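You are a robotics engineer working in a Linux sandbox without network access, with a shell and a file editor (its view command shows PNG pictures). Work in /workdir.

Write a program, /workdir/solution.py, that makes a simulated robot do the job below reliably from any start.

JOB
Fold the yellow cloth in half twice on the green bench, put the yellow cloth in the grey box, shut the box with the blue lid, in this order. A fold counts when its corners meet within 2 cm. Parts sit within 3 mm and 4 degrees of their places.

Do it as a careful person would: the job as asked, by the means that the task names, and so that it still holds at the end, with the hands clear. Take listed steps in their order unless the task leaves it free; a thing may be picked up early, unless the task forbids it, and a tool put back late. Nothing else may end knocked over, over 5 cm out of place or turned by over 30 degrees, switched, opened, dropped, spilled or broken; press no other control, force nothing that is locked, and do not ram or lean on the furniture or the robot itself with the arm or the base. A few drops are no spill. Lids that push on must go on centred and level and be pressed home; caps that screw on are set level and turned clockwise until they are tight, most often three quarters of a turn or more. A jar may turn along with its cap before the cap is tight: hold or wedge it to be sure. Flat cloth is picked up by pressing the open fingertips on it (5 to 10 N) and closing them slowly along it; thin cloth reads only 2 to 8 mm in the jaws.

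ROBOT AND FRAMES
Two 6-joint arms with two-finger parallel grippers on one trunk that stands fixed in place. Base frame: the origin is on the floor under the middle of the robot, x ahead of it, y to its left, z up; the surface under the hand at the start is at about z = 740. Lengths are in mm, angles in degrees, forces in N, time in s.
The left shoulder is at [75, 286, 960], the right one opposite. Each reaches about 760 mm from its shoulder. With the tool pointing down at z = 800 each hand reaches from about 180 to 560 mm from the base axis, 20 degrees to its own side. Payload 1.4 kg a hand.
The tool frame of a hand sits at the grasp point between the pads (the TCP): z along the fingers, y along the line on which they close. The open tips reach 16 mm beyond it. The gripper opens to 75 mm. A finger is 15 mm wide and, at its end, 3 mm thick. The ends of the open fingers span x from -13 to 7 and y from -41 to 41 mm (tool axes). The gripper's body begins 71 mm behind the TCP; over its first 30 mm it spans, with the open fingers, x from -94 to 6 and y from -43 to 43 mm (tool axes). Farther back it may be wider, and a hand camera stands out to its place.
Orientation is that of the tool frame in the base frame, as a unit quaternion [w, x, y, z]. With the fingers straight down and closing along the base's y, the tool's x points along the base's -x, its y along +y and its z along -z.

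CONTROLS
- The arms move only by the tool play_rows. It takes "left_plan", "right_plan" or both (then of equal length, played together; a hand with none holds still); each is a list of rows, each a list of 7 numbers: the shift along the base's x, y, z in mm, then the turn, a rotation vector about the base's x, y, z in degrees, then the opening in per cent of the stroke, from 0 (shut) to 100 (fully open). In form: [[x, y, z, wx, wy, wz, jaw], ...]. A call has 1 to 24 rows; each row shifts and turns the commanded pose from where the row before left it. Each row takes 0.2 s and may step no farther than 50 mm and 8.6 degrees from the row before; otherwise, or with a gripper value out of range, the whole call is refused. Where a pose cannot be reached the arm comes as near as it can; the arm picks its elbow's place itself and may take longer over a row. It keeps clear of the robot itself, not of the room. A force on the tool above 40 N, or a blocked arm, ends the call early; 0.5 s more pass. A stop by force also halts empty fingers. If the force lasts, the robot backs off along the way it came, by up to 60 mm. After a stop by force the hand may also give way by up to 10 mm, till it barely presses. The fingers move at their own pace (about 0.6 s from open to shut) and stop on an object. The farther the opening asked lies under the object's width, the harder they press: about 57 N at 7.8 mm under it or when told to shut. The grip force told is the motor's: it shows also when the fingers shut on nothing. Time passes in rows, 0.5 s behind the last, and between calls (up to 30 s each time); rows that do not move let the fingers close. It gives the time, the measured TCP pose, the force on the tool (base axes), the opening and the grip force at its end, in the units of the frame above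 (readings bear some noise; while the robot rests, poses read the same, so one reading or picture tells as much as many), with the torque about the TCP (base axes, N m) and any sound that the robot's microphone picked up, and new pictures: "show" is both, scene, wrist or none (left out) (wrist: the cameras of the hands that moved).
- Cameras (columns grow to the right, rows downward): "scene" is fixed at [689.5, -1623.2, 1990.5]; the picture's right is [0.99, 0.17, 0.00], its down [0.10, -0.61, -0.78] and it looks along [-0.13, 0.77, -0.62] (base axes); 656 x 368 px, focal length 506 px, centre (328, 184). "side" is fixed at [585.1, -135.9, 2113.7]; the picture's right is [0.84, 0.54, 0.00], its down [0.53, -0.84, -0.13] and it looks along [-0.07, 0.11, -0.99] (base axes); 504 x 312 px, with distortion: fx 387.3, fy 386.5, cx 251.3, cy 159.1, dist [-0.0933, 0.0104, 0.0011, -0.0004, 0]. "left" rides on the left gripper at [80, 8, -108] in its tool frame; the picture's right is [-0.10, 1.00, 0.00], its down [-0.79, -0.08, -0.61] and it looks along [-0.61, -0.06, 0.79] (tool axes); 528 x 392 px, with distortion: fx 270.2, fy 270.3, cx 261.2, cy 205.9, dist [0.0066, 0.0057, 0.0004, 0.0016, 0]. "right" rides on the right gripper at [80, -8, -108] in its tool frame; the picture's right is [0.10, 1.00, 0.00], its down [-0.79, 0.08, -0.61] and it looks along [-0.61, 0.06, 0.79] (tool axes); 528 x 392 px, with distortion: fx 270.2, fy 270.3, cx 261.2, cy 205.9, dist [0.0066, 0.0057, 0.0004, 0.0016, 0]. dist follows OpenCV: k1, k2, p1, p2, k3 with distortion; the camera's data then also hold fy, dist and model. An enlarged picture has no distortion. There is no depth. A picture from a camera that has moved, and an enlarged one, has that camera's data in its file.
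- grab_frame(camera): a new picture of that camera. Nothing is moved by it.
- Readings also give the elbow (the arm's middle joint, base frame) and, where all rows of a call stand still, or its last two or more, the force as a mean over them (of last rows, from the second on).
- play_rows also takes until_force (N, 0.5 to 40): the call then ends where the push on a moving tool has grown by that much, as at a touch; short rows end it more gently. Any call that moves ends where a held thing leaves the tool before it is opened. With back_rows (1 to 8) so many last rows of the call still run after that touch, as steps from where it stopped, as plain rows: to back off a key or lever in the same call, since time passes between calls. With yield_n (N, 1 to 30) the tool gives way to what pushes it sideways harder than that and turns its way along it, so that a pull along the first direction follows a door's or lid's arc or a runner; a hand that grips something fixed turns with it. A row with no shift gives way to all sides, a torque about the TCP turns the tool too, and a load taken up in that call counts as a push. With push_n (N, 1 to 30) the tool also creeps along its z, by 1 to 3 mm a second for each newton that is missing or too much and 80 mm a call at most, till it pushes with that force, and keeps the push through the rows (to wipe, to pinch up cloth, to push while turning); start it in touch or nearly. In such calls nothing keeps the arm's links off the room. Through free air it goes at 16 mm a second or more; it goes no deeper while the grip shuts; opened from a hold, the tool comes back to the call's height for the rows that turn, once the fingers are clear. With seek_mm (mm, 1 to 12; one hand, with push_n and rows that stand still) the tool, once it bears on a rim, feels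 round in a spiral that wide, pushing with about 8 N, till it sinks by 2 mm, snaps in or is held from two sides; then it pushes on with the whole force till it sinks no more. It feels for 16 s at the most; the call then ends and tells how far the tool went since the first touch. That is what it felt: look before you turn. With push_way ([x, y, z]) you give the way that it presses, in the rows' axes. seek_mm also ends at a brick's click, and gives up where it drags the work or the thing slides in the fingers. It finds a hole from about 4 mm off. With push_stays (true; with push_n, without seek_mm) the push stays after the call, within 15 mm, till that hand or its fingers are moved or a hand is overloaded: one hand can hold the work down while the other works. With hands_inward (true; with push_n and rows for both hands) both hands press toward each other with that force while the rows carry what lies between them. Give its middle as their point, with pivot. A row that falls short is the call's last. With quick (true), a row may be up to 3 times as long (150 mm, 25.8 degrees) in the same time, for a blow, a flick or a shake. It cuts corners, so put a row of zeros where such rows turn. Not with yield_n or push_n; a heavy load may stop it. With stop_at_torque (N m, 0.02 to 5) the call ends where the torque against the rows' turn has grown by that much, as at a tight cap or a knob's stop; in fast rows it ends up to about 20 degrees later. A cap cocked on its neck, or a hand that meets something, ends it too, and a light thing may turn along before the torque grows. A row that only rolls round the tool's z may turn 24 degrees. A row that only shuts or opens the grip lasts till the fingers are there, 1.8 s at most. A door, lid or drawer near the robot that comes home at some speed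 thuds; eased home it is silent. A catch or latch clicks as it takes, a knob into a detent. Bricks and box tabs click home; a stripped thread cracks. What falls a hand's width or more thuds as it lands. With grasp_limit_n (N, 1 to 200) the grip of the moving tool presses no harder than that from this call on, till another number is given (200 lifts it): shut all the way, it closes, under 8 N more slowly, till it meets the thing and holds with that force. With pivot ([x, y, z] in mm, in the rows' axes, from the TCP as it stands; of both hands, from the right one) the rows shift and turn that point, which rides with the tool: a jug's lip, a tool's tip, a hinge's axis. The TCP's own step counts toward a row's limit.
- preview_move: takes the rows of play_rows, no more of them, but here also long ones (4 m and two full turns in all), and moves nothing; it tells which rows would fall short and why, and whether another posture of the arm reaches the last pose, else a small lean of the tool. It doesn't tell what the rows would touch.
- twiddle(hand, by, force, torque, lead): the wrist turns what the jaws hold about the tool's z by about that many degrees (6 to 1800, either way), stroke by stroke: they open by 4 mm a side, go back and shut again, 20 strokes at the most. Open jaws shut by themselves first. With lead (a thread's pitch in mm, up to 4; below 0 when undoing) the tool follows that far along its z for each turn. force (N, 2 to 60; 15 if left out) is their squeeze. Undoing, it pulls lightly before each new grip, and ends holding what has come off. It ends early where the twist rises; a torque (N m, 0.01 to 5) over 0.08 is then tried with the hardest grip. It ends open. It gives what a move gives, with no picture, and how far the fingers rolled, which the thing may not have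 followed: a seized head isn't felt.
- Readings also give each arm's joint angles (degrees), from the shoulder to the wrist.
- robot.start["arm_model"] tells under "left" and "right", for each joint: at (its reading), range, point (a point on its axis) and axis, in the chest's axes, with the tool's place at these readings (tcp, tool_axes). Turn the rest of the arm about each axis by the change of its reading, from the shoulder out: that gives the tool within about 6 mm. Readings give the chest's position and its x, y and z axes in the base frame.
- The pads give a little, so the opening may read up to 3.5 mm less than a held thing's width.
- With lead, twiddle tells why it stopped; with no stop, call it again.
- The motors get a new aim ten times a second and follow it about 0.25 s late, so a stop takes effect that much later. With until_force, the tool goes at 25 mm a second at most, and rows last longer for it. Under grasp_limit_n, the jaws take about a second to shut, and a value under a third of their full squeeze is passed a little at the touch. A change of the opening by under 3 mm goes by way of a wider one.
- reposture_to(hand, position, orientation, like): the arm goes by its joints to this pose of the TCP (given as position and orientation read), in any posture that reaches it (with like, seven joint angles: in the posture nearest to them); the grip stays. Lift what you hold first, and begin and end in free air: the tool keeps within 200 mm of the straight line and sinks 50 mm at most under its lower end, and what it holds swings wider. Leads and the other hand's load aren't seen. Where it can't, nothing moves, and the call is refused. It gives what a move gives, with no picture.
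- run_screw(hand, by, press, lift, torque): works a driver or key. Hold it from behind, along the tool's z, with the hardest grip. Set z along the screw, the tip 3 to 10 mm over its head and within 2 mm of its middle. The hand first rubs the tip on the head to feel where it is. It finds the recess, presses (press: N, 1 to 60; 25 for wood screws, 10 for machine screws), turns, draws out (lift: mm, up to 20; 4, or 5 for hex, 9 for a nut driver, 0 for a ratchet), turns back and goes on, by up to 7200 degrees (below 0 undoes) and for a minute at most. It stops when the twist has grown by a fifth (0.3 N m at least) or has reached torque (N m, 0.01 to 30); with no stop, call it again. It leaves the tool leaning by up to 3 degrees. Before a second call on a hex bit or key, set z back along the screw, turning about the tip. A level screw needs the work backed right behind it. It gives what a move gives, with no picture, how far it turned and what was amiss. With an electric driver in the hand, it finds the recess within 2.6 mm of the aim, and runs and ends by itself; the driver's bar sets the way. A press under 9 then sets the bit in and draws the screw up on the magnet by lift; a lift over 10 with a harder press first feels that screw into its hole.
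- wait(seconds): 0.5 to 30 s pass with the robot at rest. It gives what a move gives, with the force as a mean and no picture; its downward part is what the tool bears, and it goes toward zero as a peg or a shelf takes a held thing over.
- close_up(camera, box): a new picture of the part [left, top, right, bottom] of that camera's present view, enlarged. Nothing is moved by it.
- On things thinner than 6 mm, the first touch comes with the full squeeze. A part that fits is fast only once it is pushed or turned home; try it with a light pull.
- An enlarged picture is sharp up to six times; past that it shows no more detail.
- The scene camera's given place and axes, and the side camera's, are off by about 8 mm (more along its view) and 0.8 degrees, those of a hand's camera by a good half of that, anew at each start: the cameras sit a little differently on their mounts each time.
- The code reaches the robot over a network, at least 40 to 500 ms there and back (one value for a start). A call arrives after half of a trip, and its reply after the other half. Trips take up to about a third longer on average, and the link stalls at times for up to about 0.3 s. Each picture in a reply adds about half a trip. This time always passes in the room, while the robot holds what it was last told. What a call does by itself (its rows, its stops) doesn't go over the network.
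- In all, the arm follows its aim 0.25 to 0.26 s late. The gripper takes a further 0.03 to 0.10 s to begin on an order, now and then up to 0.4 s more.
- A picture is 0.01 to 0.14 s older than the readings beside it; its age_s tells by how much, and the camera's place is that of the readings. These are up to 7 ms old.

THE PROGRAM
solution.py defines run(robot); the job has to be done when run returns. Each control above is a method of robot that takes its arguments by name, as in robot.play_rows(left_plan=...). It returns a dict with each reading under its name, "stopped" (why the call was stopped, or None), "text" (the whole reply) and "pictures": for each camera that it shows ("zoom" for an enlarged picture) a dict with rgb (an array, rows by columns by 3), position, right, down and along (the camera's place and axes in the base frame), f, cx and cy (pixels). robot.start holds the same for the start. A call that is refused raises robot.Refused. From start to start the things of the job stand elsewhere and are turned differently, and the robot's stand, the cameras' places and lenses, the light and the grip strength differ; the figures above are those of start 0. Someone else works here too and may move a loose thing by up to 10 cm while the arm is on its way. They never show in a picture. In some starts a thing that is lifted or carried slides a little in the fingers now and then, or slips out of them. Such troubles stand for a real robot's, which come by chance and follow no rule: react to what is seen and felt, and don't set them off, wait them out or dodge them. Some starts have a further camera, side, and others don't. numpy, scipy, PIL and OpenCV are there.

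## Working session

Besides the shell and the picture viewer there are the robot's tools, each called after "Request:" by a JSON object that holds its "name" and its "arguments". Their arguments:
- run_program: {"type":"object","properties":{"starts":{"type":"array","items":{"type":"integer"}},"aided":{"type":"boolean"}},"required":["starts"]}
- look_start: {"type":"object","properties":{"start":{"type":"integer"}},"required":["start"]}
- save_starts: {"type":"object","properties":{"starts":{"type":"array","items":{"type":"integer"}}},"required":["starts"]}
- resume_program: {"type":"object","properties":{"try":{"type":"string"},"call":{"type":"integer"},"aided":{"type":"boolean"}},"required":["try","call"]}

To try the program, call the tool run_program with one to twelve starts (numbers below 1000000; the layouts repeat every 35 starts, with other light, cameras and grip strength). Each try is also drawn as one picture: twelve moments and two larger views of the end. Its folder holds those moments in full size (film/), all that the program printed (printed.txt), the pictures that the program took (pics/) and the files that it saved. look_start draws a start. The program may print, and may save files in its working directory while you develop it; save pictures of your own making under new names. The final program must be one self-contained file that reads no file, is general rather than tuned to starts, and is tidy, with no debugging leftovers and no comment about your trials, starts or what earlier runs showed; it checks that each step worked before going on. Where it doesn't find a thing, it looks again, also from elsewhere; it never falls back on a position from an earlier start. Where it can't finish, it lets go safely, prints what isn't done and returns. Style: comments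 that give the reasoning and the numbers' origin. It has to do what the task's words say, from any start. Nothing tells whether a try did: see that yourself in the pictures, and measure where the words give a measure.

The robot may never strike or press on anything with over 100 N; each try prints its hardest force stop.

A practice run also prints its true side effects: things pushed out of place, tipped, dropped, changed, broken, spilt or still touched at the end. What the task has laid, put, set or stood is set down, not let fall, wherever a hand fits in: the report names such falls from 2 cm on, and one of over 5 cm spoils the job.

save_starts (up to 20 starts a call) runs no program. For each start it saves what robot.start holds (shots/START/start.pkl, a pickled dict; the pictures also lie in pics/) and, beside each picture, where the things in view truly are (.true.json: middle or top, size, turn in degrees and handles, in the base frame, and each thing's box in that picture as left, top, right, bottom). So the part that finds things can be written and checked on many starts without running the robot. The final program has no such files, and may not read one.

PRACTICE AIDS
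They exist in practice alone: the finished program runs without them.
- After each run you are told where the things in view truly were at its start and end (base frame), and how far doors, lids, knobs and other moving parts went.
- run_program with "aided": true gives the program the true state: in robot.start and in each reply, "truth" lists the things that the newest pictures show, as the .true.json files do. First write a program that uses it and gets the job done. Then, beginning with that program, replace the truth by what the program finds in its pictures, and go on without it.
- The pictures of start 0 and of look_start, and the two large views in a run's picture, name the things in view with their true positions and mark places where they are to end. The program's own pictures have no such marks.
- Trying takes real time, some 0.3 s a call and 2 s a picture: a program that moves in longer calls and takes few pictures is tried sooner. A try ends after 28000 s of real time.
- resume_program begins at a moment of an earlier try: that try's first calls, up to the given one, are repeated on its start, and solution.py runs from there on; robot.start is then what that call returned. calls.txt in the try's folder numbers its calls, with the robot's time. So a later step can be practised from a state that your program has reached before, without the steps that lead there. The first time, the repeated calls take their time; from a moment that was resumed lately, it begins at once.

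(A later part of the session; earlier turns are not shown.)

```bash
cd /workdir; cat src/c_cloth.py
```

```text
def pair(rig, middle, angle, span, tilts, lean=0.0):
    across = heading(angle + 90)
    return {arm: (middle + arm.side * span / 2 * across, turn(-lean * across) @ hand_axes(angle - 90 * arm.side, tilt))
            for arm, tilt in zip(rig.arms, tilts)}


def in_reach(poses, spare):
    return all(arm.reaches(tip + 8 * UP + spare * way, rot, 4.0)
               for arm, (tip, rot) in poses.items() for way in (unit((tip - arm.base) * [1, 1, 0]), -AHEAD))


def pinch(rig, grips, opening):
    """Shuts the pressing fingers slowly; where they stall on the way, presses less and shuts them again."""
    for lift in (0, 2):
        if lift:
            note("stalled", [arm.width for arm in grips])  #D
            rig.move([shifted(grips, lift * UP)], 40)
        rig.hold(list(grips), list(np.linspace(opening, 0, 2 + int(opening / 6))[1:]) + [0, 0])
        opening = max(arm.width for arm in grips)
        if opening < 14:
            break
    for arm in grips:
        arm.trim = np.zeros(6)


def part(rig, poses):
    """Takes the hands up and away from each other."""
    rig.move([raised({arm: (tip + 40 * rot[:, 0] * [1, 1, 0], rot) for arm, (tip, rot) in poses.items()}, 70)], 70)


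def unpinch(rig, grips, opening, force):
    rig.press(grips, force)
    rig.hold(list(grips), list(np.linspace(0, opening + 8, 8)[1:]) + [opening + 8])
    rig.move([grips, raised(grips, 30)], 70)
    part(rig, shifted(grips, 30 * UP))


def carry(rig, stations, speed):
    rig.move([eased(poses) for poses in stations], speed)
    show(rig, "carry", list(stations[0]), stations[-1])  #D
    if min(arm.width for arm in stations[0]) < EMPTY:
        raise Trouble("the cloth slipped out of the fingers")


def sheet_line(sheet):
    left = sheet.facing(heading(90))
    ends = [sheet.on_edge(k) - 12 * sheet.normals[k] for k in (left, (left + 2) % 4)]
    line = ends[0] - ends[1]
    return (ends[0] + ends[1]) / 2 + UP, bearing(line) - 90, np.linalg.norm(line)


def sheet_tilts(rig, middle, angle, span, spare):
    return next((np.array(tilts, float) for tilts in ((15, 15), (24, 15), (15, 24), (24, 24))
                 if in_reach(pair(rig, middle, angle, span, tilts), spare)), None)


def draw_near(rig, sheet):
    """Pulls the cloth by its near edge to where both hands reach the fold line."""
    room, (middle, angle, span) = rig.room(), sheet_line(sheet)
    rim = np.array([sheet.on_edge(k, share) for k in range(4) for share in np.linspace(0, 1, 7)])
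    shifts = [np.array([x, y, 0.0]) for x in range(-250, 10, 10) for y in range(-150, 160, 10)]
    shifts.sort(key=lambda shift: math.hypot(shift[0], 2 * shift[1]) + 5 * max(0, 15 - room(rim + shift).min()))
    shift = next((shift for shift in shifts if sheet_tilts(rig, middle + shift, angle, span, 20) is not None), None)
    if shift is None:
        raise Trouble("the cloth cannot be brought within reach")
    note("draw near", shift)  #D
    near = sheet.facing(-AHEAD)
    poses = {arm: (sheet.on_edge(near, 0.5 - 0.37 * arm.side) - 15 * sheet.normals[near] + UP, hand_axes(0, 25)) for arm in rig.arms}
    rig.travel(raised(poses, 80), 25)
    rig.move([raised(poses, 7)], 70)
    rig.press(poses, 5)
    rig.follow({arm: [arm.order(tip + t * shift, rot, -5 * UP) for t in np.linspace(0.2, 1, 5)] for arm, (tip, rot) in poses.items()}, 50)
    poses = shifted(poses, shift)
    rig.move([poses, raised(poses, 80)], 70)
    rig.places["cloth"] = sheet.middle + shift


def strip_laying(rig, site, angle, span):
    way, across, drop, drag = heading(angle), heading(angle + 90), rig.size / 2 - 3, P["drag1"]
    end, path = site + way * (drop - rig.size / 4), []
    for back, high, aside, slope, lean in (
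            (drop + drag + 10, drop + 15, P["sa"] + P["sb"], P["slope1"], 0), (drop + drag - 5, drop - 8, P["sb"], P["slope1"], 6),
            (drag + 20, 30, 0, 0, 10), (drag, 20, 0, 0, 10), (0, 16, 0, 0, 10)):
        poses = pair(rig, end - back * way + high * UP + aside * across, angle, span, (10, 10), -lean)
        path.append({arm: (tip - UP * arm.side * slope / 2, turn(UP * toe) @ rot) for (arm, (tip, rot)), toe in zip(poses.items(), P["toes"])})
    return path


def strip_site(rig):
    room, size, sites = rig.room(), rig.size, []
    for angle in (-40, -45, -50):
        way, across = heading(angle), heading(angle + 90)
        rim = np.array([a * way + b * across for a in (-size / 4 - P["drag1"], -size / 4, 0, size / 4)
                        for b in np.linspace(-size / 2, size / 2, 9)])
        for x in range(380, 510, 10):
            for y in range(-100, 110, 10):
                site = np.array([x, y, rig.bench])
                grips = pair(rig, site + UP, angle + 90, size / 2 - 15, (P["near"], P["far"]))
                if rig.gap(hull([grips], STROKE)) > 15 and in_reach(grips, 12):
                    cost = (1.5 * max(0, 12 - room(site + rim[9:]).min()) + 2 * max(0, 12 - rig.gap(site + rim))
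                            + 0.5 * abs(abs(angle) - 45) + 0.1 * math.hypot(x - 410, y - 10))
                    sites.append((cost, site, angle))
    plans = []
    for cost, site, angle in sorted(sites, key=lambda choice: choice[0]):
        path = strip_laying(rig, site, angle, size - 16)
        path.append(shifted(path[-1], 30 * heading(angle) - 10 * UP))
        strain = max(arm.ease(*pose)[1] for poses in path[::5] for arm, pose in poses.items())
        if strain < np.inf:
            path = [eased(poses) for poses in path]
            if rig.gap(hull(path, 30)) > 12:
                plans.append((cost + 0.5 * strain, site, angle, path))
        if len(plans) == 30:
            break
    for cost, site, angle, path in sorted(plans, key=lambda plan: plan[0]):
        if rig.allows(path):
            note("strip site", cost, site, angle)  #D
            return site, angle
    raise Trouble("there is no room to lay the cloth")


def reaches_from(rig, arm, inward, way):
    start = arm.tip() * [1, 1, 0] + UP * (rig.bench + 2) + inward
    view = rig.look(arm)
    return [extent(view, start, sign * way) for sign in (-1, 1)]


def fold_sheet(rig, sheet):
    middle, angle, span = sheet_line(sheet)
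    tilts, opening = sheet_tilts(rig, middle, angle, span, 4), P["open1"]
    if tilts is None:
        draw_near(rig, sheet)
        return
    rig.travel(raised(pair(rig, middle, angle, span + 40, tilts), 100), opening)
    site, final = strip_site(rig)
    views = [rig.look(arm) for arm in rig.arms]
    if not lies_still(views, sheet):
        raise Trouble("the cloth has been moved")
    sheet = trace_sheet(views, rig.bench, 1.5, sheet.corners)
    middle, angle, span = sheet_line(sheet)
    grips = pair(rig, middle, angle, span, tilts)
    grips = {arm: (tip + off * heading(angle), rot) for (arm, (tip, rot)), off in zip(grips.items(), P["offs"])}
    rig.move([raised(grips, 60), shifted(grips, 7 * UP)], 80)
    rig.settle(shifted(grips, 7 * UP))
    if not lies_still([rig.look(arm) for arm in rig.arms], sheet):
        raise Trouble("the cloth has been moved")
    rig.press(grips, 7)
    pinch(rig, grips, opening)
    flaps = [length for arm in rig.arms for length in reaches_from(rig, arm, -14 * arm.side * heading(angle + 90), heading(angle))]
    note("extent", flaps, [arm.width for arm in rig.arms])  #D
    if not all(EMPTY < arm.width < 10 for arm in rig.arms):
        unpinch(rig, grips, opening, 7)
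        raise Trouble("the fingers did not get the cloth")
    rig.move([grips], 80)
    span += 8
    path = strip_laying(rig, site, final, span)
    over = np.mean([tip for tip, _ in path[0].values()], axis=0)
    top = over[2] - middle[2]
    carry(rig, [pair(rig, middle + high * UP, angle, span, tilts) for high in (15, 60, 100, top)], 70)
    start = middle + top * UP
    carry(rig, [pair(rig, start + t * (over - start) + 35 * math.sin(math.pi * t) ** 0.5 * UP, angle + t * (final - angle),
                     span, tilts + t * (10 - tilts)) for t in (0.15, 0.5, 0.85)] + [path[0]], 90)
    rig.places["cloth"] = site
    carry(rig, path[1:], 50)
    way, jaws = heading(final), [5, 10, 16, 24, 30]
    track = [eased(shifted(path[-1], way * jaw / 2)) for jaw in jaws]
    rig.play({arm: [arm.order(*poses[arm]) for poses in track] for arm in rig.arms}, jaws)
    end = shifted(path[-1], way * (15 + P["push"]) - P["down"] * UP)
    rig.move([eased(end), raised(end, 22), raised(end, 70)], 60)


def packet_laying(rig, site, span):
    drop, drag = rig.size / 2 - 32, P["drag"]
    end, path = site - AHEAD * (drop - rig.size / 4), []
    for back, high, aside, lean, slope in (
            (drop + drag + 10, drop + 12, P["diag"], 22, 0), (drop + drag - 30, drop - 14, P["diag"], 26, P["slope"]),
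            (drag - 5, 34, 0, 45, P["slope"]), (drag - 30, 22, 0, 45, 0), (0, 16, 0, 45, 0)):
        poses = pair(rig, end + [back, aside, high], P["twist"] * (high > 50), span - P["slack"], (P["ct"], P["ct"]), lean)
        path.append({arm: (tip - UP * arm.side * slope / 2, turn(UP * toe) @ rot) for (arm, (tip, rot)), toe in zip(poses.items(), P["toes2"])})
    return path


def packet_site(rig):
    room, box, quarter = rig.room(), rig.places["box"], rig.size / 4
    rim = np.array([[a, b, 0] for a in (-quarter, 0, quarter, quarter + P["drag"]) for b in (-quarter, 0, quarter + 10)])
    wanted = np.array([np.clip(box[0][0], 440, 460), max(-30, box[0][1] + BOX.half + quarter + 150), rig.bench])
    sites = [wanted + [x, y, 0] for x in range(-30, 40, 10) for y in range(-40, 70, 10)]
    sites.sort(key=lambda site: 3 * max(0, 20 - room(site + rim).min()) + np.linalg.norm(site - wanted))
    for site in sites[:30]:
        path = [eased(poses) for poses in packet_laying(rig, site, 2 * quarter - 30)]
        if rig.gap(hull(path, 30)) > 10 and rig.allows(path):
            note("packet site", site, site - wanted)  #D
            return site
    raise Trouble("there is no room to lay the cloth")


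def strip_ends(rig, strip):
    """The middles of the strip's open edge (left hand) and of its spine (right hand), and the way between them."""
    near = strip.facing(heading(135))
    out = unit(strip.normals[near] - strip.normals[near - 2])
    centre = (strip.on_edge((near + 1) % 4) + strip.on_edge((near + 3) % 4)) / 2
    return {arm: centre + out * ((strip.on_edge(k % 4) - centre) @ out) + along * np.cross(out, UP)
            for arm, k, along in zip(rig.arms, (near, near + 2), P["al"])}, out


def strip_grips(rig, ends, insets, high, tilts=(30, 12)):
    edge, spine = ends.values()
    out = unit(edge - spine)
    a, b = edge - insets[0] * out, spine + insets[1] * out
    return eased(pair(rig, (a + b) / 2 + high * UP, bearing(out) - 90, (a - b) @ out, tilts))


def pinch_strip(rig, ends, out):
    left, right = ends
    near = strip_grips(rig, ends, (-6, -4), 26)
    rig.move([near], 80)
    rig.settle(near, 2)
    for arm, inward in zip(ends, (-out, out)):
        shift = edge_shift(rig.look(arm), ends[arm], inward, 40, 1)
        note("edge again", arm.name, shift)  #D
        if shift is None:
            raise Trouble("the cloth has been moved")
        ends[arm] = ends[arm] + shift * inward
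    insets = P["i"], P["si"]
    grips = strip_grips(rig, ends, insets, 1)
    rig.move([shifted(grips, 9 * UP)], 60)
    rig.settle(shifted(grips, 9 * UP))
    rig.press({left: grips[left]}, P["f"])
    rig.press({right: grips[right]}, P["force"])
    pinch(rig, {right: grips[right]}, STROKE)
    span = np.linalg.norm(grips[left][0] - grips[right][0])
    slack = span - math.sqrt(span ** 2 - (STROKE / 2) ** 2 - P["h"] ** 2)
    rig.move([{right: strip_grips(rig, ends, (0, P["si"] + inward), high, (30, tilt))[right]}
              for inward, high, tilt in ((3, 1, 14), (slack, P["h"], 24))], 40)
    tz(rig, left, ends[left] + 8 * UP, 50)  #D
    pinch(rig, {left: grips[left]}, STROKE)
    tz(rig, left, left.tip() + 15 * out, 50); note("yaws", [round(wrap(bearing(grips[a][1][:, 1]) - bearing(out) - 90, 180), 1) for a in rig.arms], round(bearing(out)))  #D
    flaps = [length for length in reaches_from(rig, left, -30 * out, np.cross(out, UP)) if length is not None]
    note("extents", flaps, left.width, right.width)  #D
    if not (2.4 < left.width < 14 and 1.5 < right.width < 14 and max(flaps, default=0) < rig.size / 2 - 14):
        unpinch(rig, grips, STROKE, P["force"])
        raise Trouble("the fingers did not get both layers")
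    rig.move([{left: grips[left]}], 40)
    return grips


def fold_strip(rig, strip):
    if rig.places["box"] is None:
        locate(rig, BOX, rig.right)
    ends, out = strip_ends(rig, strip)
    rig.travel(strip_grips(rig, ends, (-10, -10), 70), STROKE)
    site = rig.site = packet_site(rig)
    a, b = (tip for tip, _ in pinch_strip(rig, ends, out).values())
    middle, angle, span = (a + b) / 2, bearing(out) - 90, np.linalg.norm(a - b)
    path = packet_laying(rig, site, span)
    over = np.mean([tip for tip, _ in path[0].values()], axis=0)
    top = over[2] - middle[2]
    carry(rig, [pair(rig, middle + high * UP, angle, span, tilts) for high, tilts in ((30, (P["pt"][0], P["ct"])), (60, (P["ct"], P["ct"])), (100, (P["ct"], P["ct"])), (top, (P["ct"], P["ct"])))], 70)
    start = middle + top * UP
    carry(rig, [pair(rig, start + t * (over - start) + 25 * math.sin(math.pi * t) ** 0.5 * UP, (1 - t) * angle, span, (P["ct"], P["ct"]), t * 22)
                for t in (0.15, 0.5, 0.85)] + [path[0]], 90)
    rig.places["cloth"] = site
    carry(rig, path[1:], 50)
    rig.hold(rig.arms, [5, 10, 16, 16])
    backs, jaws = (5, 12, 20, 28, 36, 44, 50, 50), (18, 22, 28, 36, 44, 52, 56, 56)
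    track = [eased({arm: (tip - back * rot[:, 2], rot) for arm, (tip, rot) in eased(path[-1]).items()}) for back in backs]
    rig.play({arm: [arm.order(*poses[arm]) for poses in track] for arm in rig.arms}, jaws)
    part(rig, track[-1])


def folds(rig, sheet):
    """How often the cloth is halved, by the lengths of its outline."""
    sides = sorted((sheet.lengths[:2] + sheet.lengths[2:]) / 2 / rig.size)
    if not all(0.4 < side < 0.6 or side > 0.85 for side in sides):
        raise Trouble("the cloth lies crumpled")
    return sum(side < 0.6 for side in sides)


def fold(rig):
    sheet = survey(rig) if rig.size is None else inspect(rig)
    count = folds(rig, sheet)
    stage(rig, count, sheet)  #D
    if count < 2:
        (fold_sheet, fold_strip)[count](rig, sheet)
    return count == 2


def outline_tips(rig, view, centre, ahead):
    """The pointed corners of the cloth's outline round a place, as (ahead, left) of it."""
    steps = np.arange(-50, 50, 0.25)
    grid = centre + steps[None, :, None] * ahead + steps[:, None, None] * np.cross(UP, ahead)
    pixels = np.clip(view.pixels(grid), 0, view.rgb.shape[1::-1])
    box = np.r_[pixels.min(axis=0), pixels.max(axis=0)].round().astype(int).tolist()
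    zoom = View(rig.robot.close_up(camera=view.arm.name, box=box)["pictures"]["zoom"], view.arm)
    flat = cv2.remap(zoom.rgb, zoom.pixels(grid).reshape(*grid.shape[:2], 2).astype(np.float32), None,
                     cv2.INTER_LINEAR, borderMode=cv2.BORDER_REPLICATE)
    red, _, blue = cv2.split(cv2.GaussianBlur(flat.astype(np.float32), (0, 0), 1.0))
    cloth = red - blue > max(15, 0.3 * np.percentile(red - blue, 90))
    if not 0.15 < cloth.mean() < 0.6:
        raise Trouble("the cloth has been moved")
    contour = max(cv2.findContours(cloth.astype(np.uint8), cv2.RETR_EXTERNAL, cv2.CHAIN_APPROX_NONE)[0], key=len)
    outline = ndimage.gaussian_filter1d(steps[contour[::-1, 0]], 1.5, axis=0, mode="wrap")
    ways = bearing((outline - np.roll(outline, 7, axis=0)).T)
    bend = wrap(np.roll(ways, -7) - ways)
    tips = outline[(bend > 28) & (bend == ndimage.maximum_filter1d(bend, 15, mode="wrap")) & (np.abs(outline).max(axis=1) < 46)]
    keep(flat, "tips"); tips_picture(flat, tips)  #D
    return tips


def corner_miss(tips):
    """How far the loose corners lie apart; below 0 where the top one has been drawn back too far."""
    if len(tips) < 2:
        return 0.0
    ahead, left = max((np.abs(a - b) for a in tips for b in tips), key=np.linalg.norm)
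    return math.copysign(math.hypot(ahead, left), left - 1.5 * ahead)


def packet_ahead(packet):
    """The way from the packet's crease to its far edge, from all four edges."""
    far = packet.facing(AHEAD)
    return unit(sum(turn(90 * k * UP) @ packet.normals[far - k] for k in range(4)))


def measure_corners(rig, packet):
    arm, ahead = rig.left, packet_ahead(packet)
    outward = turn(45 * UP) @ ahead
    centre = max(packet.corners, key=lambda corner: corner @ outward) - 12 * outward + 3 * UP
    goal = viewpoint(arm, centre, 200, -115, 0, 18)
    if goal is None:
        raise Trouble("the corners of the cloth are out of sight")
    view = view_from(rig, {arm: goal, rig.right: rig.home(rig.right)})[0]
    tips = outline_tips(rig, view, centre, ahead)
    note("tips", corner_miss(tips), np.round(tips).tolist())  #D
    return corner_miss(tips)


def spine_grip(arm, pin, inward, jaw, high=0.0):
    roll = math.degrees(math.asin(4 / max(jaw, 28)))
    return eased({arm: (pin - jaw / 2 * inward + high * UP, turn(roll * np.cross(inward, UP)) @ hand_axes(bearing(inward) - 90, 15))})


def take_packet(rig, packet, draw, opening):
    arm, inward = rig.right, np.cross(UP, packet_ahead(packet))
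    spine = packet.middle + inward * ((packet.on_edge(packet.facing(-inward)) - packet.middle) @ inward)
    pin = spine + (opening - 6) * inward + 2 * UP
    rig.travel({**spine_grip(arm, pin, inward, opening, 70), rig.left: rig.home(rig.left)}, STROKE)
    near = spine_grip(arm, pin - 8 * inward, inward, opening, 32)
    rig.move([near], 70)
    rig.settle(near, 2)
    shift = edge_shift(rig.look(arm), spine, inward, 25, 2)
    note("edge again", shift)  #D
    if shift is None:
        raise Trouble("the cloth has been moved")
    pin = pin + shift * inward
    near = spine_grip(arm, pin, inward, opening, 16)
    rig.move([near], 60, opening)
    rig.settle(near)
    rig.press(spine_grip(arm, pin, inward, opening), 5)
    jaws = list(np.linspace(opening, 0, 2 + opening // 5)[1:]) + [0, 0]
    track = [spine_grip(arm, pin - draw * (1 - jaw / opening) * inward, inward, max(jaw, 8)) for jaw in jaws]
    rig.play({arm: [arm.order(*poses[arm], 2 * inward - 5 * UP) for poses in track]}, jaws)
    note("gather", opening, draw, arm.width, (arm.tip() - pin) @ inward)  #D
    arm.trim = np.zeros(6)
    rig.move(track[-1:], 60)
    if not 2 < arm.width < 20:
        raise Trouble("the fingers did not get the cloth")
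    return track[-1][arm][0], inward


def swing_packet(rig, grip, inward, over, final):
    """Peels the packet off the bench and takes it, hanging, to where the laying begins."""
    arm, yaw = rig.right, bearing(inward) - 90
    rise = [grip + up * UP + along * inward for up, along in ((15, 0), (70, 10), (over[2] - grip[2] + 4, 30))]
    carry(rig, [{arm: (place, hand_axes(yaw, 15))} for place in rise], 70)
    carry(rig, [{arm: (rise[-1] + t * (over - rise[-1]), hand_axes(yaw + t * (final - yaw), 15))} for t in (0.25, 0.5, 0.75, 1)], 80)


def trail(end, final, stations):
    return [end + back * heading(final + 90) + high * UP for back, high in stations]


def lay_packet(rig, places, final):
    arm, rot = rig.right, hand_axes(final, 15)
    rig.places["cloth"] = places[-1] * [1, 1, 0] + rig.bench * UP + 30 * heading(final + 90)
    carry(rig, [{arm: (place, rot)} for place in places], 50)
    jaws = [10, 15, 20, 26, 32, 36, 36]
    track = [eased({arm: (places[-1] + (jaw - 8) / 2 * heading(final - 90) - 4 * UP, rot)}) for jaw in jaws]
    rig.play({arm: [arm.order(*poses[arm]) for poses in track]}, jaws)
    rig.move([raised(track[-1], 40), raised(track[-1], 80)], 60)


def rehang(rig, packet, draw):
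    grip, inward = take_packet(rig, packet, draw, P["pw"])
    d = P["rdrag"]
    places = trail(rig.site - [0, 75 - P["pw"] + 12, 0], 0, ((105 + d, P["top"]), (100 + d, 100), (50 + d, 55), (20 + d / 2, 30), (0, 14)))
    swing_packet(rig, grip, inward, places[0], 0)
    lay_packet(rig, places, 0)


def box_trail(rig, box):
    final = wrap(bearing(box[1][:, 0]), 90)
    end = box[0] * [1, 1, 0] + (rig.bench + 4) * UP + (42 - 0.7 * (P["pw2"] - 50)) * heading(final - 90)
    return trail(end, final, ((190, 120), (152, 100), (95, 78), (45, 45), (15, 24), (0, 14))), final


def pack(rig, packet, box, draw):
    arm = rig.right
    grip, inward = take_packet(rig, packet, draw, P["pw2"])
    places, final = box_trail(rig, box)
    swing_packet(rig, grip, inward, places[0], final)
    view = rig.look(arm)
    keep(view.rgb, "hang"); spot_slab([view], BOX, box[0][2]); trace_slab([view], BOX, box, [10, 10, 1.5, 0.2, 0.2, 5])  #D
    lay_packet(rig, places, final)


def tuck(rig, box, over):
    """Draws cloth that lies over the rim in, with a fingertip on the cloth inside."""
    arm = rig.right
    side = box[1] @ np.r_[np.clip(over[:2], -52, 52), 0]
    start = {arm: ((box[0] + side) * [1, 1, 0] + UP * (rig.bench + 10), hand_axes(0, 15))}
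    end = shifted(start, -40 * unit(side))
    rig.travel(raised(start, 90), 0)
    rig.move([eased(start)], 50)
    rig.follow({arm: [arm.order(*eased(poses)[arm], -3 * UP) for poses in (start, end)]}, 30)
    rig.move([raised(end, 10), raised(end, 90)], 60)


def stow(rig):
    box, view = locate(rig, BOX, rig.right)
    rows, columns = np.nonzero(ndimage.binary_opening(view.yellow, iterations=2))
    seen = (view.on_level(np.c_[columns, rows], box[0][2]) - box[0]) @ box[1]
    out = np.abs(seen[:, :2]).max(axis=1) - BOX.half
    note("in box", (out < -3).sum(), ((out > -3) & (out < 40)).sum(), out[out < 40].max() if (out < 40).any() else None)  #D
    if (out < -3).sum() < 2000:
        pack(rig, inspect(rig), box, 0)
        stage(rig, 4, None)  #D
        return False
    over = seen[(out > -3) & (out < 40)]
    if len(over) > 15:
        tuck(rig, box, over.mean(axis=0))
    return len(over) <= 15
```

```bash
cd /workdir; sed -n 322,422p src/a_base.py
```

```text
        distance = np.hypot(off, (along - within) * length)
        closer = distance < nearest
        nearest[closer], miss[closer], normals[closer] = distance[closer], np.copysign(distance, off)[closer], normal
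    return miss, normals


def find_cloth(views, bench):
    """Rough corners, anticlockwise, from a vote of all views on a grid over the bench."""
    votes = 0
    for view in views:
        pixels = view.pixels(GRID + UP * bench)
        votes = votes + view.at(view.yellow, pixels).astype(int) - view.at(view.green, pixels)
    labels, count = ndimage.label(ndimage.binary_opening(votes.reshape(GRID.shape[:2]) > 0, iterations=2))
    if count == 0:
        return None
    cells = GRID[labels == 1 + np.bincount(labels.ravel())[1:].argmax()][:, :2]
    corners = cv2.boxPoints(cv2.minAreaRect(cells.astype(np.float32))).astype(float)
    corners = corners[np.argsort([bearing(c) for c in corners - corners.mean(axis=0)])]
    return np.c_[corners, np.full(4, bench)]


class Sheet:
    """The outline of the cloth as it lies: four corners, anticlockwise, and four wavy edges."""

    def __init__(self, corners, bows):
        self.corners, self.bows = corners, bows
        self.middle = corners.mean(axis=0)
        self.edges = np.roll(corners, -1, axis=0) - corners
        self.lengths = np.linalg.norm(self.edges, axis=1)
        self.normals = np.cross(self.edges, UP) / self.lengths[:, None]

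    def facing(self, way):
        return int(np.argmax(self.normals @ way))

    def on_edge(self, k, share=0.5):
        bow = self.bows[k] @ np.sin(np.pi * share * (1 + np.arange(EDGE_TERMS)))
        return self.corners[k] + share * self.edges[k] + bow * self.normals[k]


def trace_sheet(views, bench, thickness, guess=None):
    corners = find_cloth(views, bench) if guess is None else guess
    if corners is None:
        return None
    points, weights = [], []
    for view in views:
        seen = view.on_level(view.cloth_border(4), bench + 2)
        sight = seen - view.place
        normals = outline_miss(seen[:, :2], corners[:, :2], np.zeros((4, EDGE_TERMS)))[1]
        slope = (sight[:, :2] * normals).sum(axis=1) / -sight[:, 2]
        hidden = thickness * np.maximum(slope, 0)
        points.append(seen[:, :2] - normals * hidden[:, None] / 2)
        weights.append(1 / np.hypot(np.linalg.norm(sight, axis=1) / 250 * np.hypot(1, slope), hidden / 2))
    points, weights = np.vstack(points), np.concatenate(weights)
    near = np.abs(outline_miss(points, corners[:, :2], np.zeros((4, EDGE_TERMS)))[0]) < 45
    points, weights = points[near], weights[near]

    def miss(x):
        return outline_miss(points, x[:8].reshape(4, 2), x[8:].reshape(4, -1))[0] * weights

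    x = fit([(miss, np.arange(8 + 4 * EDGE_TERMS))], np.r_[corners[:, :2].ravel(), np.zeros(4 * EDGE_TERMS)],
            np.r_[np.full(8, 10.0), np.tile(4.0 / (1 + np.arange(EDGE_TERMS)), 4)], [20, 10, 6, 4, 3, 3])
    sheet = Sheet(np.c_[x[:8].reshape(4, 2), np.full(4, bench)], x[8:].reshape(4, -1))
    sheet.points = points
    return sheet


def calibrate(arms, views, corners, bench, bench_sigma=3.0):
    shape = 9 + 4 * EDGE_TERMS
    mean = [np.r_[corners[:, :2].ravel(), bench, np.zeros(4 * EDGE_TERMS)]]
    sigma = [np.r_[np.full(8, 50.0), bench_sigma, np.tile(10.0 / (1 + np.arange(EDGE_TERMS)), 4)]]
    own, blocks, edges = {}, [], []
    for arm in arms:
        own[arm] = sum(map(len, mean)) + np.arange(len(ERROR_MEAN))
        mean.append(ERROR_MEAN)
        sigma.append(ERROR_SIGMA)

    def edge_block(view, rays, moments):
        cameras = {}

        def miss(x):
            key = x[shape:].tobytes()
            if key not in cameras:
                cameras[key] = view.arm.camera(view.angles, x[shape:-6], moments, x[-6:])
            place, axes = cameras[key]
            ways = rays @ axes.T
            depth = (x[8] + 1.5 - place[2]) / np.minimum(ways[:, 2], -0.05)
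            off, normals = outline_miss(place[:2] + ways[:, :2] * depth[:, None],
                                        x[:8].reshape(4, 2), x[9:shape].reshape(4, -1))
            slant = np.abs(ways[:, 2]) / np.hypot(ways[:, 2], (ways[:, :2] * normals).sum(axis=1))
            return off * slant * view.focal / depth / 0.7
        return miss

    def apex_block(view, sign, ray):
        def miss(x):
            offset, axes = view.arm.lens(x)
            local = (APEX * [1, sign, 1] - offset) @ axes
            return (local[:2] / local[2] - ray[:2]) * view.focal / 0.7
        return miss

    def square(x):
        sides = np.linalg.norm(x.reshape(4, 2) - np.roll(x.reshape(4, 2), 1, axis=0), axis=1)
```

```bash
cd /workdir; cat src/dbg.py; echo ------; cat dev/e.py; echo ------; cat dev/wrap.py; echo -----; cat dev/ev.py; echo ----; cat dev/e43.py
```

```text
import pickle, builtins, time
np.set_printoptions(precision=1,suppress=True,linewidth=220,legacy='1.25')
_LOG=open('log.txt','w'); _N=[0]; _T={}
def note(*a): builtins.print(*[round(float(x),2) if isinstance(x,(float,np.floating)) else x for x in a],file=_LOG,flush=True)
def keep(rgb,tag):
    _N[0]+=1; cv2.imwrite(f'z{_N[0]:02d}_{tag}.png',rgb[...,::-1])
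def show(rig,tag,arms=None,goal=None):
    for a in arms or rig.arms:
        g=''
        if goal: G=goal[a]; g=('err',a.tip()-G[0],turn_vector(a.pose()[1]@G[1].T))
        note(tag,a.name[0],rig.reply['time_s'],a.tip(),*g,'F',a.force,'w',a.width)
def truth(rig,tag):
    r=rig.robot.grab_frame(camera='right')
    for t in r.get('truth',[]):
        if t['name'] in('blue lid','grey box'): note('  truth',tag,t['name'],t['centre'],t['yaw'],t['tilt'],t['foot_top_z'])
def draw(rig,views,sheet,tag,marks=(),size=220):
    c=sheet.middle; g=np.stack(np.meshgrid(np.arange(size,-size,-1.),np.arange(size,-size,-1.),2.0,indexing='ij'),-1)[:,:,0]+c
    for v in views:
        px=v.pixels(g).reshape(2*size,2*size,2).astype(np.float32)
        im=cv2.remap(v.rgb,px[...,0],px[...,1],cv2.INTER_CUBIC)
        P=lambda p:(int(size-(p[1]-c[1])),int(size-(p[0]-c[0])))
        for k in range(4):
            for t in np.linspace(0,1,21): cv2.circle(im,P(sheet.on_edge(k,t)),1,(255,0,0),-1)
        for m in marks: cv2.circle(im,P(m),3,(0,0,255),-1)
        keep(im,tag+'_'+(v.arm.name[0] if v.arm else 'f'))
class Counter:
    def __init__(s,robot): s._r=robot; s.n=0; s.t=0
    def __getattr__(s,k):
        v=getattr(s._r,k)
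        if callable(v) and k!='Refused':
            def f(**kw):
                s.n+=1; r=v(**kw); s.t=r.get('time_s',s.t)
                for t in r.get('truth',[]):
                    if 'centre' in t:
                        o=_T.get(t['name'])
                        if o is None or np.linalg.norm(np.array(o)-t['centre'])>(1.5 if t['name']=='grey box' else 8):
                            note('  [moved]',s.n,s.t,t['name'],t['centre'],t.get('yaw','')); _T[t['name']]=t['centre']
                snd=[l for l in r.get('text','').split('\n') if 'sound' in l or 'heard' in l]
                if snd: note('  [sound]',s.n,s.t,snd)
                return r
            return f
        return v
def begin(rig):
    rig.start0=rig.robot.start; rig.robot=Counter(rig.robot); note('cameras',rig.fixed)
LAYOUTS={0: [379.0, -26.0, 392.0, 344.0], 1: [479.0, -72.0, 436.0, 246.0], 2: [447.0, -26.0, 412.0, 326.0], 3: [392.0, 21.0, 432.0, 356.0], 4: [375.0, 2.0, 519.0, 420.0], 5: [485.0, -31.0, 489.0, 315.0], 6: [558.0, -131.0, 626.0, 242.0], 7: [515.0, -38.0, 479.0, 251.0], 8: [514.0, -42.0, 570.0, 317.0], 9: [396.0, -46.0, 459.0, 301.0], 10: [380.0, -56.0, 454.0, 301.0], 11: [448.0, -67.0, 377.0, 327.0], 12: [458.0, -19.0, 472.0, 371.0], 13: [426.0, -17.0, 504.0, 355.0], 14: [416.0, -40.0, 440.0, 389.0], 15: [434.0, -15.0, 448.0, 346.0], 16: [424.0, -136.0, 404.0, 256.0], 17: [499.0, -89.0, 532.0, 323.0], 18: [547.0, -85.0, 544.0, 221.0], 19: [464.0, -10.0, 498.0, 382.0], 20: [449.0, 33.0, 538.0, 372.0], 21: [493.0, -42.0, 443.0, 329.0], 22: [412.0, -37.0, 371.0, 266.0], 23: [369.0, -37.0, 507.0, 324.0], 24: [454.0, -19.0, 629.0, 313.0], 25: [417.0, -14.0, 407.0, 409.0], 26: [469.0, -140.0, 509.0, 220.0], 27: [583.0, 47.0, 559.0, 362.0], 28: [524.0, 39.0, 567.0, 370.0], 29: [447.0, -70.0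, 516.0, 322.0], 30: [489.0, -28.0, 411.0, 296.0], 31: [427.0, -10.0, 512.0, 299.0], 32: [478.0, -69.0, 513.0, 307.0], 33: [400.0, 29.0, 527.0, 418.0], 34: [455.0, -25.0, 583.0, 277.0]}
_E=[]
def which(robot):
    if 'truth' not in robot.start: return -1
    t={k['name']:k for k in robot.start['truth']}; c=[*t['yellow cloth']['centre'][:2],*t['blue lid']['centre'][:2]]
    return min(LAYOUTS,key=lambda n:np.abs(np.array(LAYOUTS[n])-c).sum())
def rect(rig,arm,C,u,w,half,step,z=3,sharp=True):
    """rectified close-up round C; picture up = u, picture left = w"""
    v=View(rig.start0['pictures'][arm.name],arm); px=v.pixels([C+a*half*u+b*half*w for a in(-1,1) for b in(-1,1)])
    box=np.r_[np.maximum(px.min(0)-2,0),np.minimum(px.max(0)+2,[528,392])].astype(int).tolist(); n=int(2*half/step)
    if box[2]-box[0]<12 or box[3]-box[1]<12: return np.zeros((n,n,3),np.uint8)
    z_=View(rig.robot.close_up(camera=arm.name,box=box)['pictures']['zoom'],arm)
    ax=half-step*np.arange(n); g=C+ax[:,None,None]*u+ax[None,:,None]*w+z*UP
    px=z_.pixels(g).reshape(n,n,2).astype(np.float32); im=cv2.remap(z_.rgb,px[...,0],px[...,1],cv2.INTER_CUBIC)
    im=np.clip(im.astype(np.float32)*2.4-1.4*cv2.GaussianBlur(im,(0,0),5),0,255).astype(np.uint8)
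    for a in np.arange(5,2*half,10):
        for b in np.arange(5,2*half,10): i,j=int(a/step),int(b/step); im[i:i+2,j:j+2]=(255,0,0)
    return im
def ev_add(im):
    _E.append(cv2.resize(im,(int(300*im.shape[1]/im.shape[0]),300),interpolation=cv2.INTER_AREA)); cv2.imwrite('ev.png',np.hstack(_E)[...,::-1])
def cz(rig,arm,C,mm):
    v=View(rig.start0['pictures'][arm.name],arm); c=v.pixels(C)[0]; r=mm*v.focal/np.linalg.norm(C-v.place)
    box=[int(max(0,c[0]-r)),int(max(0,c[1]-r)),int(min(528,c[0]+r)),int(min(392,c[1]+r))]
    if box[2]-box[0]<12 or box[3]-box[1]<12: return ev_add(np.zeros((300,300,3),np.uint8))
    pic=rig.robot.close_up(camera=arm.name,box=box)['pictures']['zoom']; im=pic['rgb']; w=View(pic,arm)
    im=np.clip(im.astype(np.float32)*2.4-1.4*cv2.GaussianBlur(im,(0,0),5),0,255).astype(np.uint8)
    L=int(20*w.focal/np.linalg.norm(C-w.place)); im[-14:-10,10:10+L]=(255,0,0); ev_add(im)
def overhead(rig,M,tag):
    p=rig.start0['pictures']['side']; c=View(p).pixels(M)[0]; r=135*p['f']/np.linalg.norm(M-p['position'])
    v=View(rig.robot.close_up(camera='side',box=[int(c[0]-r),int(c[1]-r),int(c[0]+r),int(c[1]+r)])['pictures']['zoom'])
    ax=110-.5*np.arange(440); g=M+ax[:,None,None]*AHEAD+ax[None,:,None]*heading(90)+8*UP
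    px=v.pixels(g).reshape(440,440,2).astype(np.float32); cv2.imwrite(f'o_{tag}.png',cv2.remap(v.rgb,px[...,0],px[...,1],cv2.INTER_CUBIC)[...,::-1])
def low_view(rig,a,C,direction,dist=170,high=85,mm=42):
    best=None
    for dd in (0,8,16,24,32):
      d=direction+dd*(1 if direction<-90 else 0)*a.side
      for yaw in d+np.array([0,15,-15,25,-25,32,-32]):
        for tilt in (30,20,38,10,0):
            rot=hand_axes(yaw,tilt); cam=C*[1,1,0]+UP*(rig.bench+high)-dist*heading(d); tip=cam+rot@(TIP-a.mount[0])
            if tip[2]<rig.bench+32: cam=cam+UP*(rig.bench+32-tip[2]); tip=cam+rot@(TIP-a.mount[0])
            l=(C-cam)@(rot@a.mount[1]); u,v=l[:2]/l[2]
            if l[2]>0 and abs(u)<.72 and -.55<v<.1 and a.reaches(tip,rot,4):
                c=dd*2+cam[2]-rig.bench-high
                if best is None or c<best[0]: best=c,tip,rot
    if best is None: return ev_add(np.zeros((300,450,3),np.uint8))
    g={a:best[1:]}; rig.travel(raised(g,50),75); rig.move([g],90)
    v=View(rig.start0['pictures'][a.name],a); c=v.pixels(C+10*UP)[0]; r=mm*v.focal/((C-v.place)@v.axes[:,2])*1.2
    box=[int(max(0,c[0]-r)),int(max(0,c[1]-r)),int(min(528,c[0]+r)),int(min(392,c[1]+r))]
    w=View(rig.robot.close_up(camera=a.name,box=box)['pictures']['zoom'],a)
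    s=unit(C+10*UP-w.place); R=unit(np.cross(s,UP)); U=np.cross(R,s); st=.18
    g_=C+10*UP+(mm-st*np.arange(int(2*mm/st)))[None,:,None]*-R+(27-st*np.arange(300))[:,None,None]*U
    px=w.pixels(g_).reshape(*g_.shape[:2],2).astype(np.float32); im=cv2.remap(w.rgb,px[...,0],px[...,1],cv2.INTER_CUBIC)
    im=np.clip(im.astype(np.float32)*2.6-1.6*cv2.GaussianBlur(im,(0,0),6),0,255).astype(np.uint8)
    for k in range(0,im.shape[1]-2,1):
        if int(k*st/10)!=int((k+1)*st/10): im[-12:,k:k+2]=(255,0,0); im[:6,k:k+2]=(255,0,0)
    cv2.putText(im,f'{bearing(s):.0f} {np.degrees(np.arcsin(-s[2])):.0f}',(im.shape[1]-90,24),0,.6,(255,255,255),1)
    ev_add(im); rig.move([raised(g,60)],90)
def over_tile(rig,M,u,w,half=32,step=.4):
    p=rig.start0['pictures']['side']; c=View(p).pixels(M)[0]; r=80*p['f']/np.linalg.norm(M-p['position'])
    v=View(rig.robot.close_up(camera='side',box=[int(c[0]-r),int(c[1]-r),int(c[0]+r),int(c[1]+r)])['pictures']['zoom'])
    G=lambda M,h,st:(M+(h-st*np.arange(int(2*h/st)))[:,None,None]*u+(h-st*np.arange(int(2*h/st)))[None,:,None]*w+3*UP)
    g=G(M,55,1.); y=v.at(v.yellow,v.pixels(g)).reshape(g.shape[:2]); pts=g[y]
    if len(pts): M=M+(np.percentile((pts-M)@u,99)-14)*u+(np.percentile((pts-M)@w,99)-14)*w
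    g=G(M,half,step); px=v.pixels(g).reshape(*g.shape[:2],2).astype(np.float32); im=cv2.remap(v.rgb,px[...,0],px[...,1],cv2.INTER_CUBIC)
    return np.clip(im*3.5-2.5*cv2.GaussianBlur(im,(0,0),4),0,255).astype(np.uint8)
def tz(rig, arm, C=None, mm=42):
    C = arm.tip() * [1, 1, 0] + (rig.bench + 8) * UP if C is None else C
    v=View(rig.start0['pictures'][arm.name],arm); c=v.pixels(C)[0]; r=mm*v.focal/((C-v.place)@v.axes[:,2])
    pic=rig.robot.close_up(camera=arm.name,box=[int(max(0,c[0]-r)),int(max(0,c[1]-r*.75)),int(min(528,c[0]+r)),int(min(392,c[1]+r*.75))])['pictures']['zoom']; im=pic['rgb']
    im=np.clip(im.astype(np.float32)*2.6-1.6*cv2.GaussianBlur(im,(0,0),5),0,255).astype(np.uint8); ev_add(im[::-1,::-1])
def ez(rig,arm,w=95):
    v=View(rig.start0['pictures'][arm.name],arm); c=v.pixels(arm.tip())[0]
    pic=rig.robot.close_up(camera=arm.name,box=[int(c[0]-w),int(max(0,c[1]-w*1.3)),int(c[0]+w),int(min(392,c[1]+w*0.7))])['pictures']['zoom']
    ev_add(pic['rgb'])
def setup(rig):
    global P
    robot=rig.robot; begin(rig); V=VAR.get(which(robot),{}); R=np.random.default_rng(int(abs(robot.start['pictures']['scene']['position'][0])*1000)); V={**{k:v[R.integers(len(v))] for k,v in VAR.get('rand',{}).items()},**V}; P={**D,**VAR.get('all',{}),**V}; note('VAR',V)
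class Done(BaseException): pass
def stage(rig,n,x): pass
def sharp(im,s=3): return np.clip(im*3.-2.*cv2.GaussianBlur(im,(0,0),s),0,255).astype(np.uint8)
def dotted(im,n=50):
    for k in range(n//2,im.shape[0],n):
        for j in range(n//2,im.shape[1],n): im[k:k+3,j:j+3]=(255,0,0)
    return im
def whole(rig,M):
    overhead(rig,M,'e'); ev_add(sharp(cv2.imread('o_e.png')[...,::-1]))
def homes(rig): rig.swing({b:rig.home(b) for b in rig.arms})
def top_view(rig,C,yaw=30):
    a=rig.right
    rig.travel({a:viewpoint(a,C,220,yaw,-18,18)},75); rig.hold([a],[75])
    ev_add(rect(rig,a,C,AHEAD,heading(90),37.5,.25,5))
D=dict(drag1=30,push=15,down=6,toes=(32,-16),toes2=(0,0),sa=20,sb=10,slope1=-15,open1=36,offs=(0.5,-1),near=30,far=12,open2=75,drag=70,diag=0,slope=0,twist=0,slack=0,
       along=0,i=13,si=7,f=4,force=6,h=25,depth=32,steps=(0,8,7,6),all4=5.1,cross=62,end=78)
D.update(pt=(30,12),ct=24,pw=60,pw2=50,rdrag=50,top=168)
D.update(al=(0,0))
_tz=tz
def tz(*a,**k): pass
def tips_picture(flat,tips):
    im=sharp(flat).copy()
    for k in range(0,400,40):
        for j in range(0,400,40): im[k:k+2,j:j+2]=(255,0,0)
    for t in tips: cv2.circle(im,(int((t[0]+50)*4),int((t[1]+50)*4)),9,(255,255,255),1)
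    im=np.ascontiguousarray(im.transpose(1,0,2)[::-1,::-1]); cv2.putText(im,f'{corner_miss(tips):.0f}',(320,385),0,.9,(0,0,0),2); ev_add(im)
def box_tips(rig):
    a=rig.right; box,view=locate(rig,BOX,a); B=box[0]-41*UP; R=turn(UP*wrap(bearing(box[1][:,0]),90))
    rows,columns=np.nonzero(ndimage.binary_opening(view.yellow,iterations=1))
    seen=(view.on_level(np.c_[columns,rows],B[2]+4)-B)@R
    reach=seen@heading(45); top=seen[reach>np.percentile(reach,99.9)].mean(0); C=B+R@(top*[1,1,0]-[9,9,-3])
    whole_=rect(rig,a,B,R[:,0],R[:,1],105,.5)
    tips=outline_tips(rig,view_from(rig,{a:viewpoint(a,C,200,15,-14,16)})[0],C,R[:,0]); ev_add(whole_)
    note('tips box',corner_miss(tips),np.round(tips).tolist())
def strip_pic(rig,s):
    k=s.facing(heading(135)); w=s.normals[k]; al=np.cross(w,UP); homes(rig)
    p=rig.start0['pictures']['side']; M=s.middle; c=View(p).pixels(M)[0]; r=175*p['f']/np.linalg.norm(M-p['position'])
    v=View(rig.robot.close_up(camera='side',box=[int(c[0]-r),int(c[1]-r),int(c[0]+r),int(c[1]+r)])['pictures']['zoom'])
    g=M+(175-.5*np.arange(700))[:,None,None]*al+(100-.5*np.arange(400))[None,:,None]*w+3*UP
    px=v.pixels(g).reshape(700,400,2).astype(np.float32); im=sharp(cv2.remap(v.rgb,px[...,0],px[...,1],cv2.INTER_CUBIC),4); keep(im,'strip'); ev_add(im)
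------
def let_go(rig): raise Done
def tz(rig,arm,C,mm):
    if arm.width<30: _tz(rig,arm,C,mm)
def stage(rig,n,s):
    if n==1: strip_pic(rig,s)
    if n==2:
        m=measure_corners(rig,s); homes(rig); whole(rig,s.middle)
        raise Done
------

_run=run
def run(robot):
    import traceback
    try: _run(robot)
    except Done: pass
    except BaseException as e: note('TROUBLE crash',repr(e),[f'{f.name}:{f.lineno}' for f in traceback.extract_tb(e.__traceback__)][1:])
-----
import sys,glob,cv2,numpy as np,os
runs=sorted(os.listdir('/workdir/runs')); n=sys.argv[1] if len(sys.argv)>1 and sys.argv[1]!='-' else runs[-1][:3]
ds=sorted(glob.glob(f'/workdir/runs/{n}_*'),key=lambda d:int(d.split('start')[-1]))
if len(sys.argv)>2: ds=ds[int(sys.argv[2]):int(sys.argv[3])]
ims=[]
for d in ds:
    if os.path.exists(d+'/ev.png'):
        im=cv2.imread(d+'/ev.png'); im=cv2.resize(im,None,fx=float(os.environ.get("S",.7)),fy=float(os.environ.get("S",.7)),interpolation=cv2.INTER_AREA); cv2.putText(im,d.split('start')[-1],(3,20),0,0.7,(255,255,255),2); ims.append(im[:,:int(os.environ.get("X",1900))])
W=max(i.shape[1] for i in ims); ims=[np.pad(i,((0,3),(0,W+4-i.shape[1]),(0,0))) for i in ims]
c=max(1,1750//W)
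while len(ims)%c: ims.append(ims[0]*0)
cv2.imwrite('/workdir/dev/m.png',np.vstack([np.hstack(ims[k:k+c]) for k in range(0,len(ims),c)]))
----
def let_go(rig): raise Done
def tz(*a,**k): pass
D.update(pt=(30,12),ct=24,depth=22,gt=5,gx=-46,gy=-56,over=22,inset=75,sf=3,sopen=60,nudge=0,w0=46,shove=26,tforce=4,side=3,troll=4,tway=12,ta=10)
def packet_pic(rig,s,all=True):
    C=max(s.corners,key=lambda p:p@[1,1,0])-[10,10,0]; homes(rig)
    if all: whole(rig,s.middle)
    ev_add(dotted(over_tile(rig,C,AHEAD,heading(90),30,.2)))
def corner_outline(rig,corner,way,back):
    arm=rig.right
    above = {arm: (corner - back + 35 * UP, hand_axes(way, 8))}
    rig.travel({**raised(above, 35), rig.left: rig.home(rig.left)}, STROKE)
    rig.move([eased(above)], 70)
    rig.settle(eased(above), 2)
    view=rig.look(arm)
    seen = view.on_level(view.cloth_border(1), corner[2] + 3)
    return seen[np.linalg.norm(seen-corner, axis=1) < 80]-3*UP
def even_up(rig, packet):
    arm = rig.right
    k = int(np.argmax((packet.corners - packet.middle) @ heading(45)))
    way = bearing(packet.normals[k] + packet.normals[k - 1]) - 45 + P['tway']
    left=heading(way+90)
    seen=corner_outline(rig,packet.corners[k],way,25*heading(way)+15*left)
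    reach=seen@heading(way+55); top=seen[reach>np.percentile(reach,99)].mean(0)
    w0=P['w0']; pin=top-P['ta']*heading(way)-(w0-3)*left+1.5*UP
    rot=arm.ease(pin+w0/2*left,turn(-P['troll']*heading(way))@hand_axes(way,8))[0]
    at=lambda jaw:{arm:(pin+jaw/2*left,rot)}
    rig.move([shifted(at(w0),20*UP),shifted(at(w0),9*UP)],60,w0); rig.settle(shifted(at(w0),9*UP))
    rig.press(at(w0),P['tforce'])
    jaws=list(np.linspace(w0,w0-3-P['shove'],8)[1:]); jaws+=jaws[-1:]*2
    rig.play({arm:[arm.order(*at(j)[arm],-P['tforce']*UP-P['side']*left) for j in jaws]},jaws)
    arm.trim=np.zeros(6); here={arm:(arm.tip(),rot)}
    rig.move([shifted(here,6*UP),raised(here,40)],40)
D.update(edge='S',pw=50,pforce=5,comb=100,ptilt=15,wall=55,plow=4)
def edge_pose(arm,pin,inward,yaw,jaw,high=0):
    roll=math.degrees(math.asin(P['plow']/max(jaw,28)))
    return {arm:(pin-jaw/2*inward+high*UP,turn(roll*np.cross(inward,UP))@hand_axes(yaw,P['ptilt']))}
D.update(share=.5,top=165,rdrag=30,pout=6,sym=0)
def take(rig, packet):
    arm = rig.right; w=P['pw']
    k=packet.facing(heading(-90)); inward=unit(packet.normals[k-2]-packet.normals[k])
    yaw=bearing(inward)-90; point=packet.on_edge(k,P['share'])
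    pin=point+(w-P['pout'])*inward+2*UP
    at=lambda jaw,high=0: eased(edge_pose(arm,pin-P['sym']*(w-jaw)/2*inward,inward,yaw,jaw,high))
    rig.travel({**at(w,70), rig.left: rig.home(rig.left)}, w)
    rig.move([at(w,30)],60); rig.settle(at(w,30),2)
    shift=edge_shift(rig.look(arm),point,inward,25,2); note('edge again',shift)
    pin=pin+(shift or 0)*inward
    rig.move([at(w,12)],60); rig.settle(at(w,12))
    rig.press(at(w),P['pforce'])
    jaws=list(np.linspace(w,0,2+w//5)[1:])+[0,0]
    rig.play({arm:[arm.order(*at(max(j,8))[arm],-P['pforce']*UP+2*inward) for j in jaws]},jaws)
    note('gather',arm.width,arm.tip()-pin); arm.trim=np.zeros(6)
    grip=at(8)[arm][0]; rig.move([at(8)],60)
    return grip,yaw,inward
def lay(rig,grip,yaw,inward,end,final,stations):
    arm=rig.right; way=heading(final-90); T=P['ptilt']
    pose=lambda place,y:{arm:(place,hand_axes(y,T))}
    path=[pose(end-back*way+high*UP,final) for back,high in stations]
    rise=[grip+up*UP+along*inward for up,along in ((15,0),(70,10),(stations[0][1]+4,30))]
    over=path[0][arm][0]
    carry(rig,[pose(p,yaw) for p in rise],70)
    carry(rig,[pose(rise[-1]+t*(over-rise[-1]),yaw+t*(final-yaw)) for t in (.25,.5,.75,1)],80)
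    carry(rig,path[1:],50)
    jaws=[10,15,20,26,32,36,36]; last=path[-1][arm][0]
    track=[eased(pose(last+(j-8)/2*way-4*UP,final)) for j in jaws]
    rig.play({arm:[arm.order(*p[arm]) for p in track]},jaws)
    rig.move([raised(track[-1],40),raised(track[-1],80)],60)
def relay_packet(rig,packet):
    grip,yaw,inward=take(rig,packet); d=P['rdrag']; end=grip*[1,1,0]+rig.bench*UP+[0,-20,0]
    lay(rig,grip,yaw,inward,end,0,((105+d,P['top']),(100+d,100),(50+d,55),(20+d/2,30),(0,14)))
def pack(rig, packet):
    box = rig.places["box"]; grip,yaw,inward=take(rig,packet)
    final=wrap(bearing(box[1][:,0]),90); way=heading(final-90); c=P['comb']
    end=box[0]*[1,1,0]+(rig.bench+4)*UP+(97-P['wall']-(P['pw']-50)*.7)*way+(P['share']-.5)*150*heading(final)
    lay(rig,grip,yaw,inward,end,final,((190,c+20),(152,c),(95,c-22),(45,45),(15,24),(0,14)))
def zoom(rig,cam,C,mm):
    p=rig.start0['pictures'][cam]; c=View(p).pixels(C)[0]; r=mm*p['f']/np.linalg.norm(C-p['position'])
    ev_add(rig.robot.close_up(camera=cam,box=[int(c[0]-r*.8),int(c[1]-r*.8),int(c[0]+r*.8),int(c[1]+r*.8)])['pictures']['zoom']['rgb'])
def slide(rig,arm,pose,shift,force,opening):
    poses=eased({arm:pose})
    rig.travel(raised(poses,80),opening); rig.move([shifted(poses,40*UP),shifted(poses,14*UP)],60); rig.settle(shifted(poses,14*UP),1.5)
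    rig.press(poses,force); start=arm.tip(); way=unit(shift); length=np.linalg.norm(shift); sent=0
    tip,rot=poses[arm]
    for _ in range(3):
        rest=length-(arm.tip()-start)@way
        if rest<2: break
        rig.follow({arm:[arm.order(tip+(sent+t*rest)*way,rot,-force*UP) for t in (.5,1)]},25); sent+=rest
        note('slide',length,(arm.tip()-start),arm.force)
    arm.trim=np.zeros(6); here={arm:(arm.tip(),rot)}
    rig.move([shifted(here,8*UP),shifted(here,50*UP),raised(here,90)],50)
def in_box(rig):
    box,view=locate(rig,BOX,rig.right); B=box[0]-41*UP; R=turn(UP*(wrap(bearing(box[1][:,0]),90)-(0 if P['edge']=='S' else 90)))
    ev_add(rect(rig,rig.right,B,R[:,0],R[:,1],105,.5))
    rows,columns=np.nonzero(ndimage.binary_opening(view.yellow,iterations=1))
    seen=(view.on_level(np.c_[columns,rows],B[2]+4)-B)@R
    reach=seen@heading(55); top=seen[reach>np.percentile(reach,99.9)].mean(0)
    note('in box',top,np.percentile(seen,[.2,99.8],axis=0)[:,:2].T.ravel())
    return B,R,top
def corner_view(rig,B,R,C):
    a=rig.right
    rig.travel({a:viewpoint(a,C,200,15,-14,16)},75); rig.hold([a],[75]); ev_add(rect(rig,a,C,R[:,0],R[:,1],37.5,.25,3))
def stage(rig,n,s):
    if n==2:
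        packet_pic(rig,s,False)
        relay_packet(rig,s); s=inspect(rig); packet_pic(rig,s)
        C=max(s.corners,key=lambda p:p@[1,1,0]); low_view(rig,rig.left,C,-110,150,75,32); homes(rig)
        locate(rig,BOX,rig.right); pack(rig,s); a=rig.right
        B,R,top=in_box(rig); corner_view(rig,B,R,B+R@(top*[1,1,0]-[12,12,0]))
        homes(rig); raise Done
```

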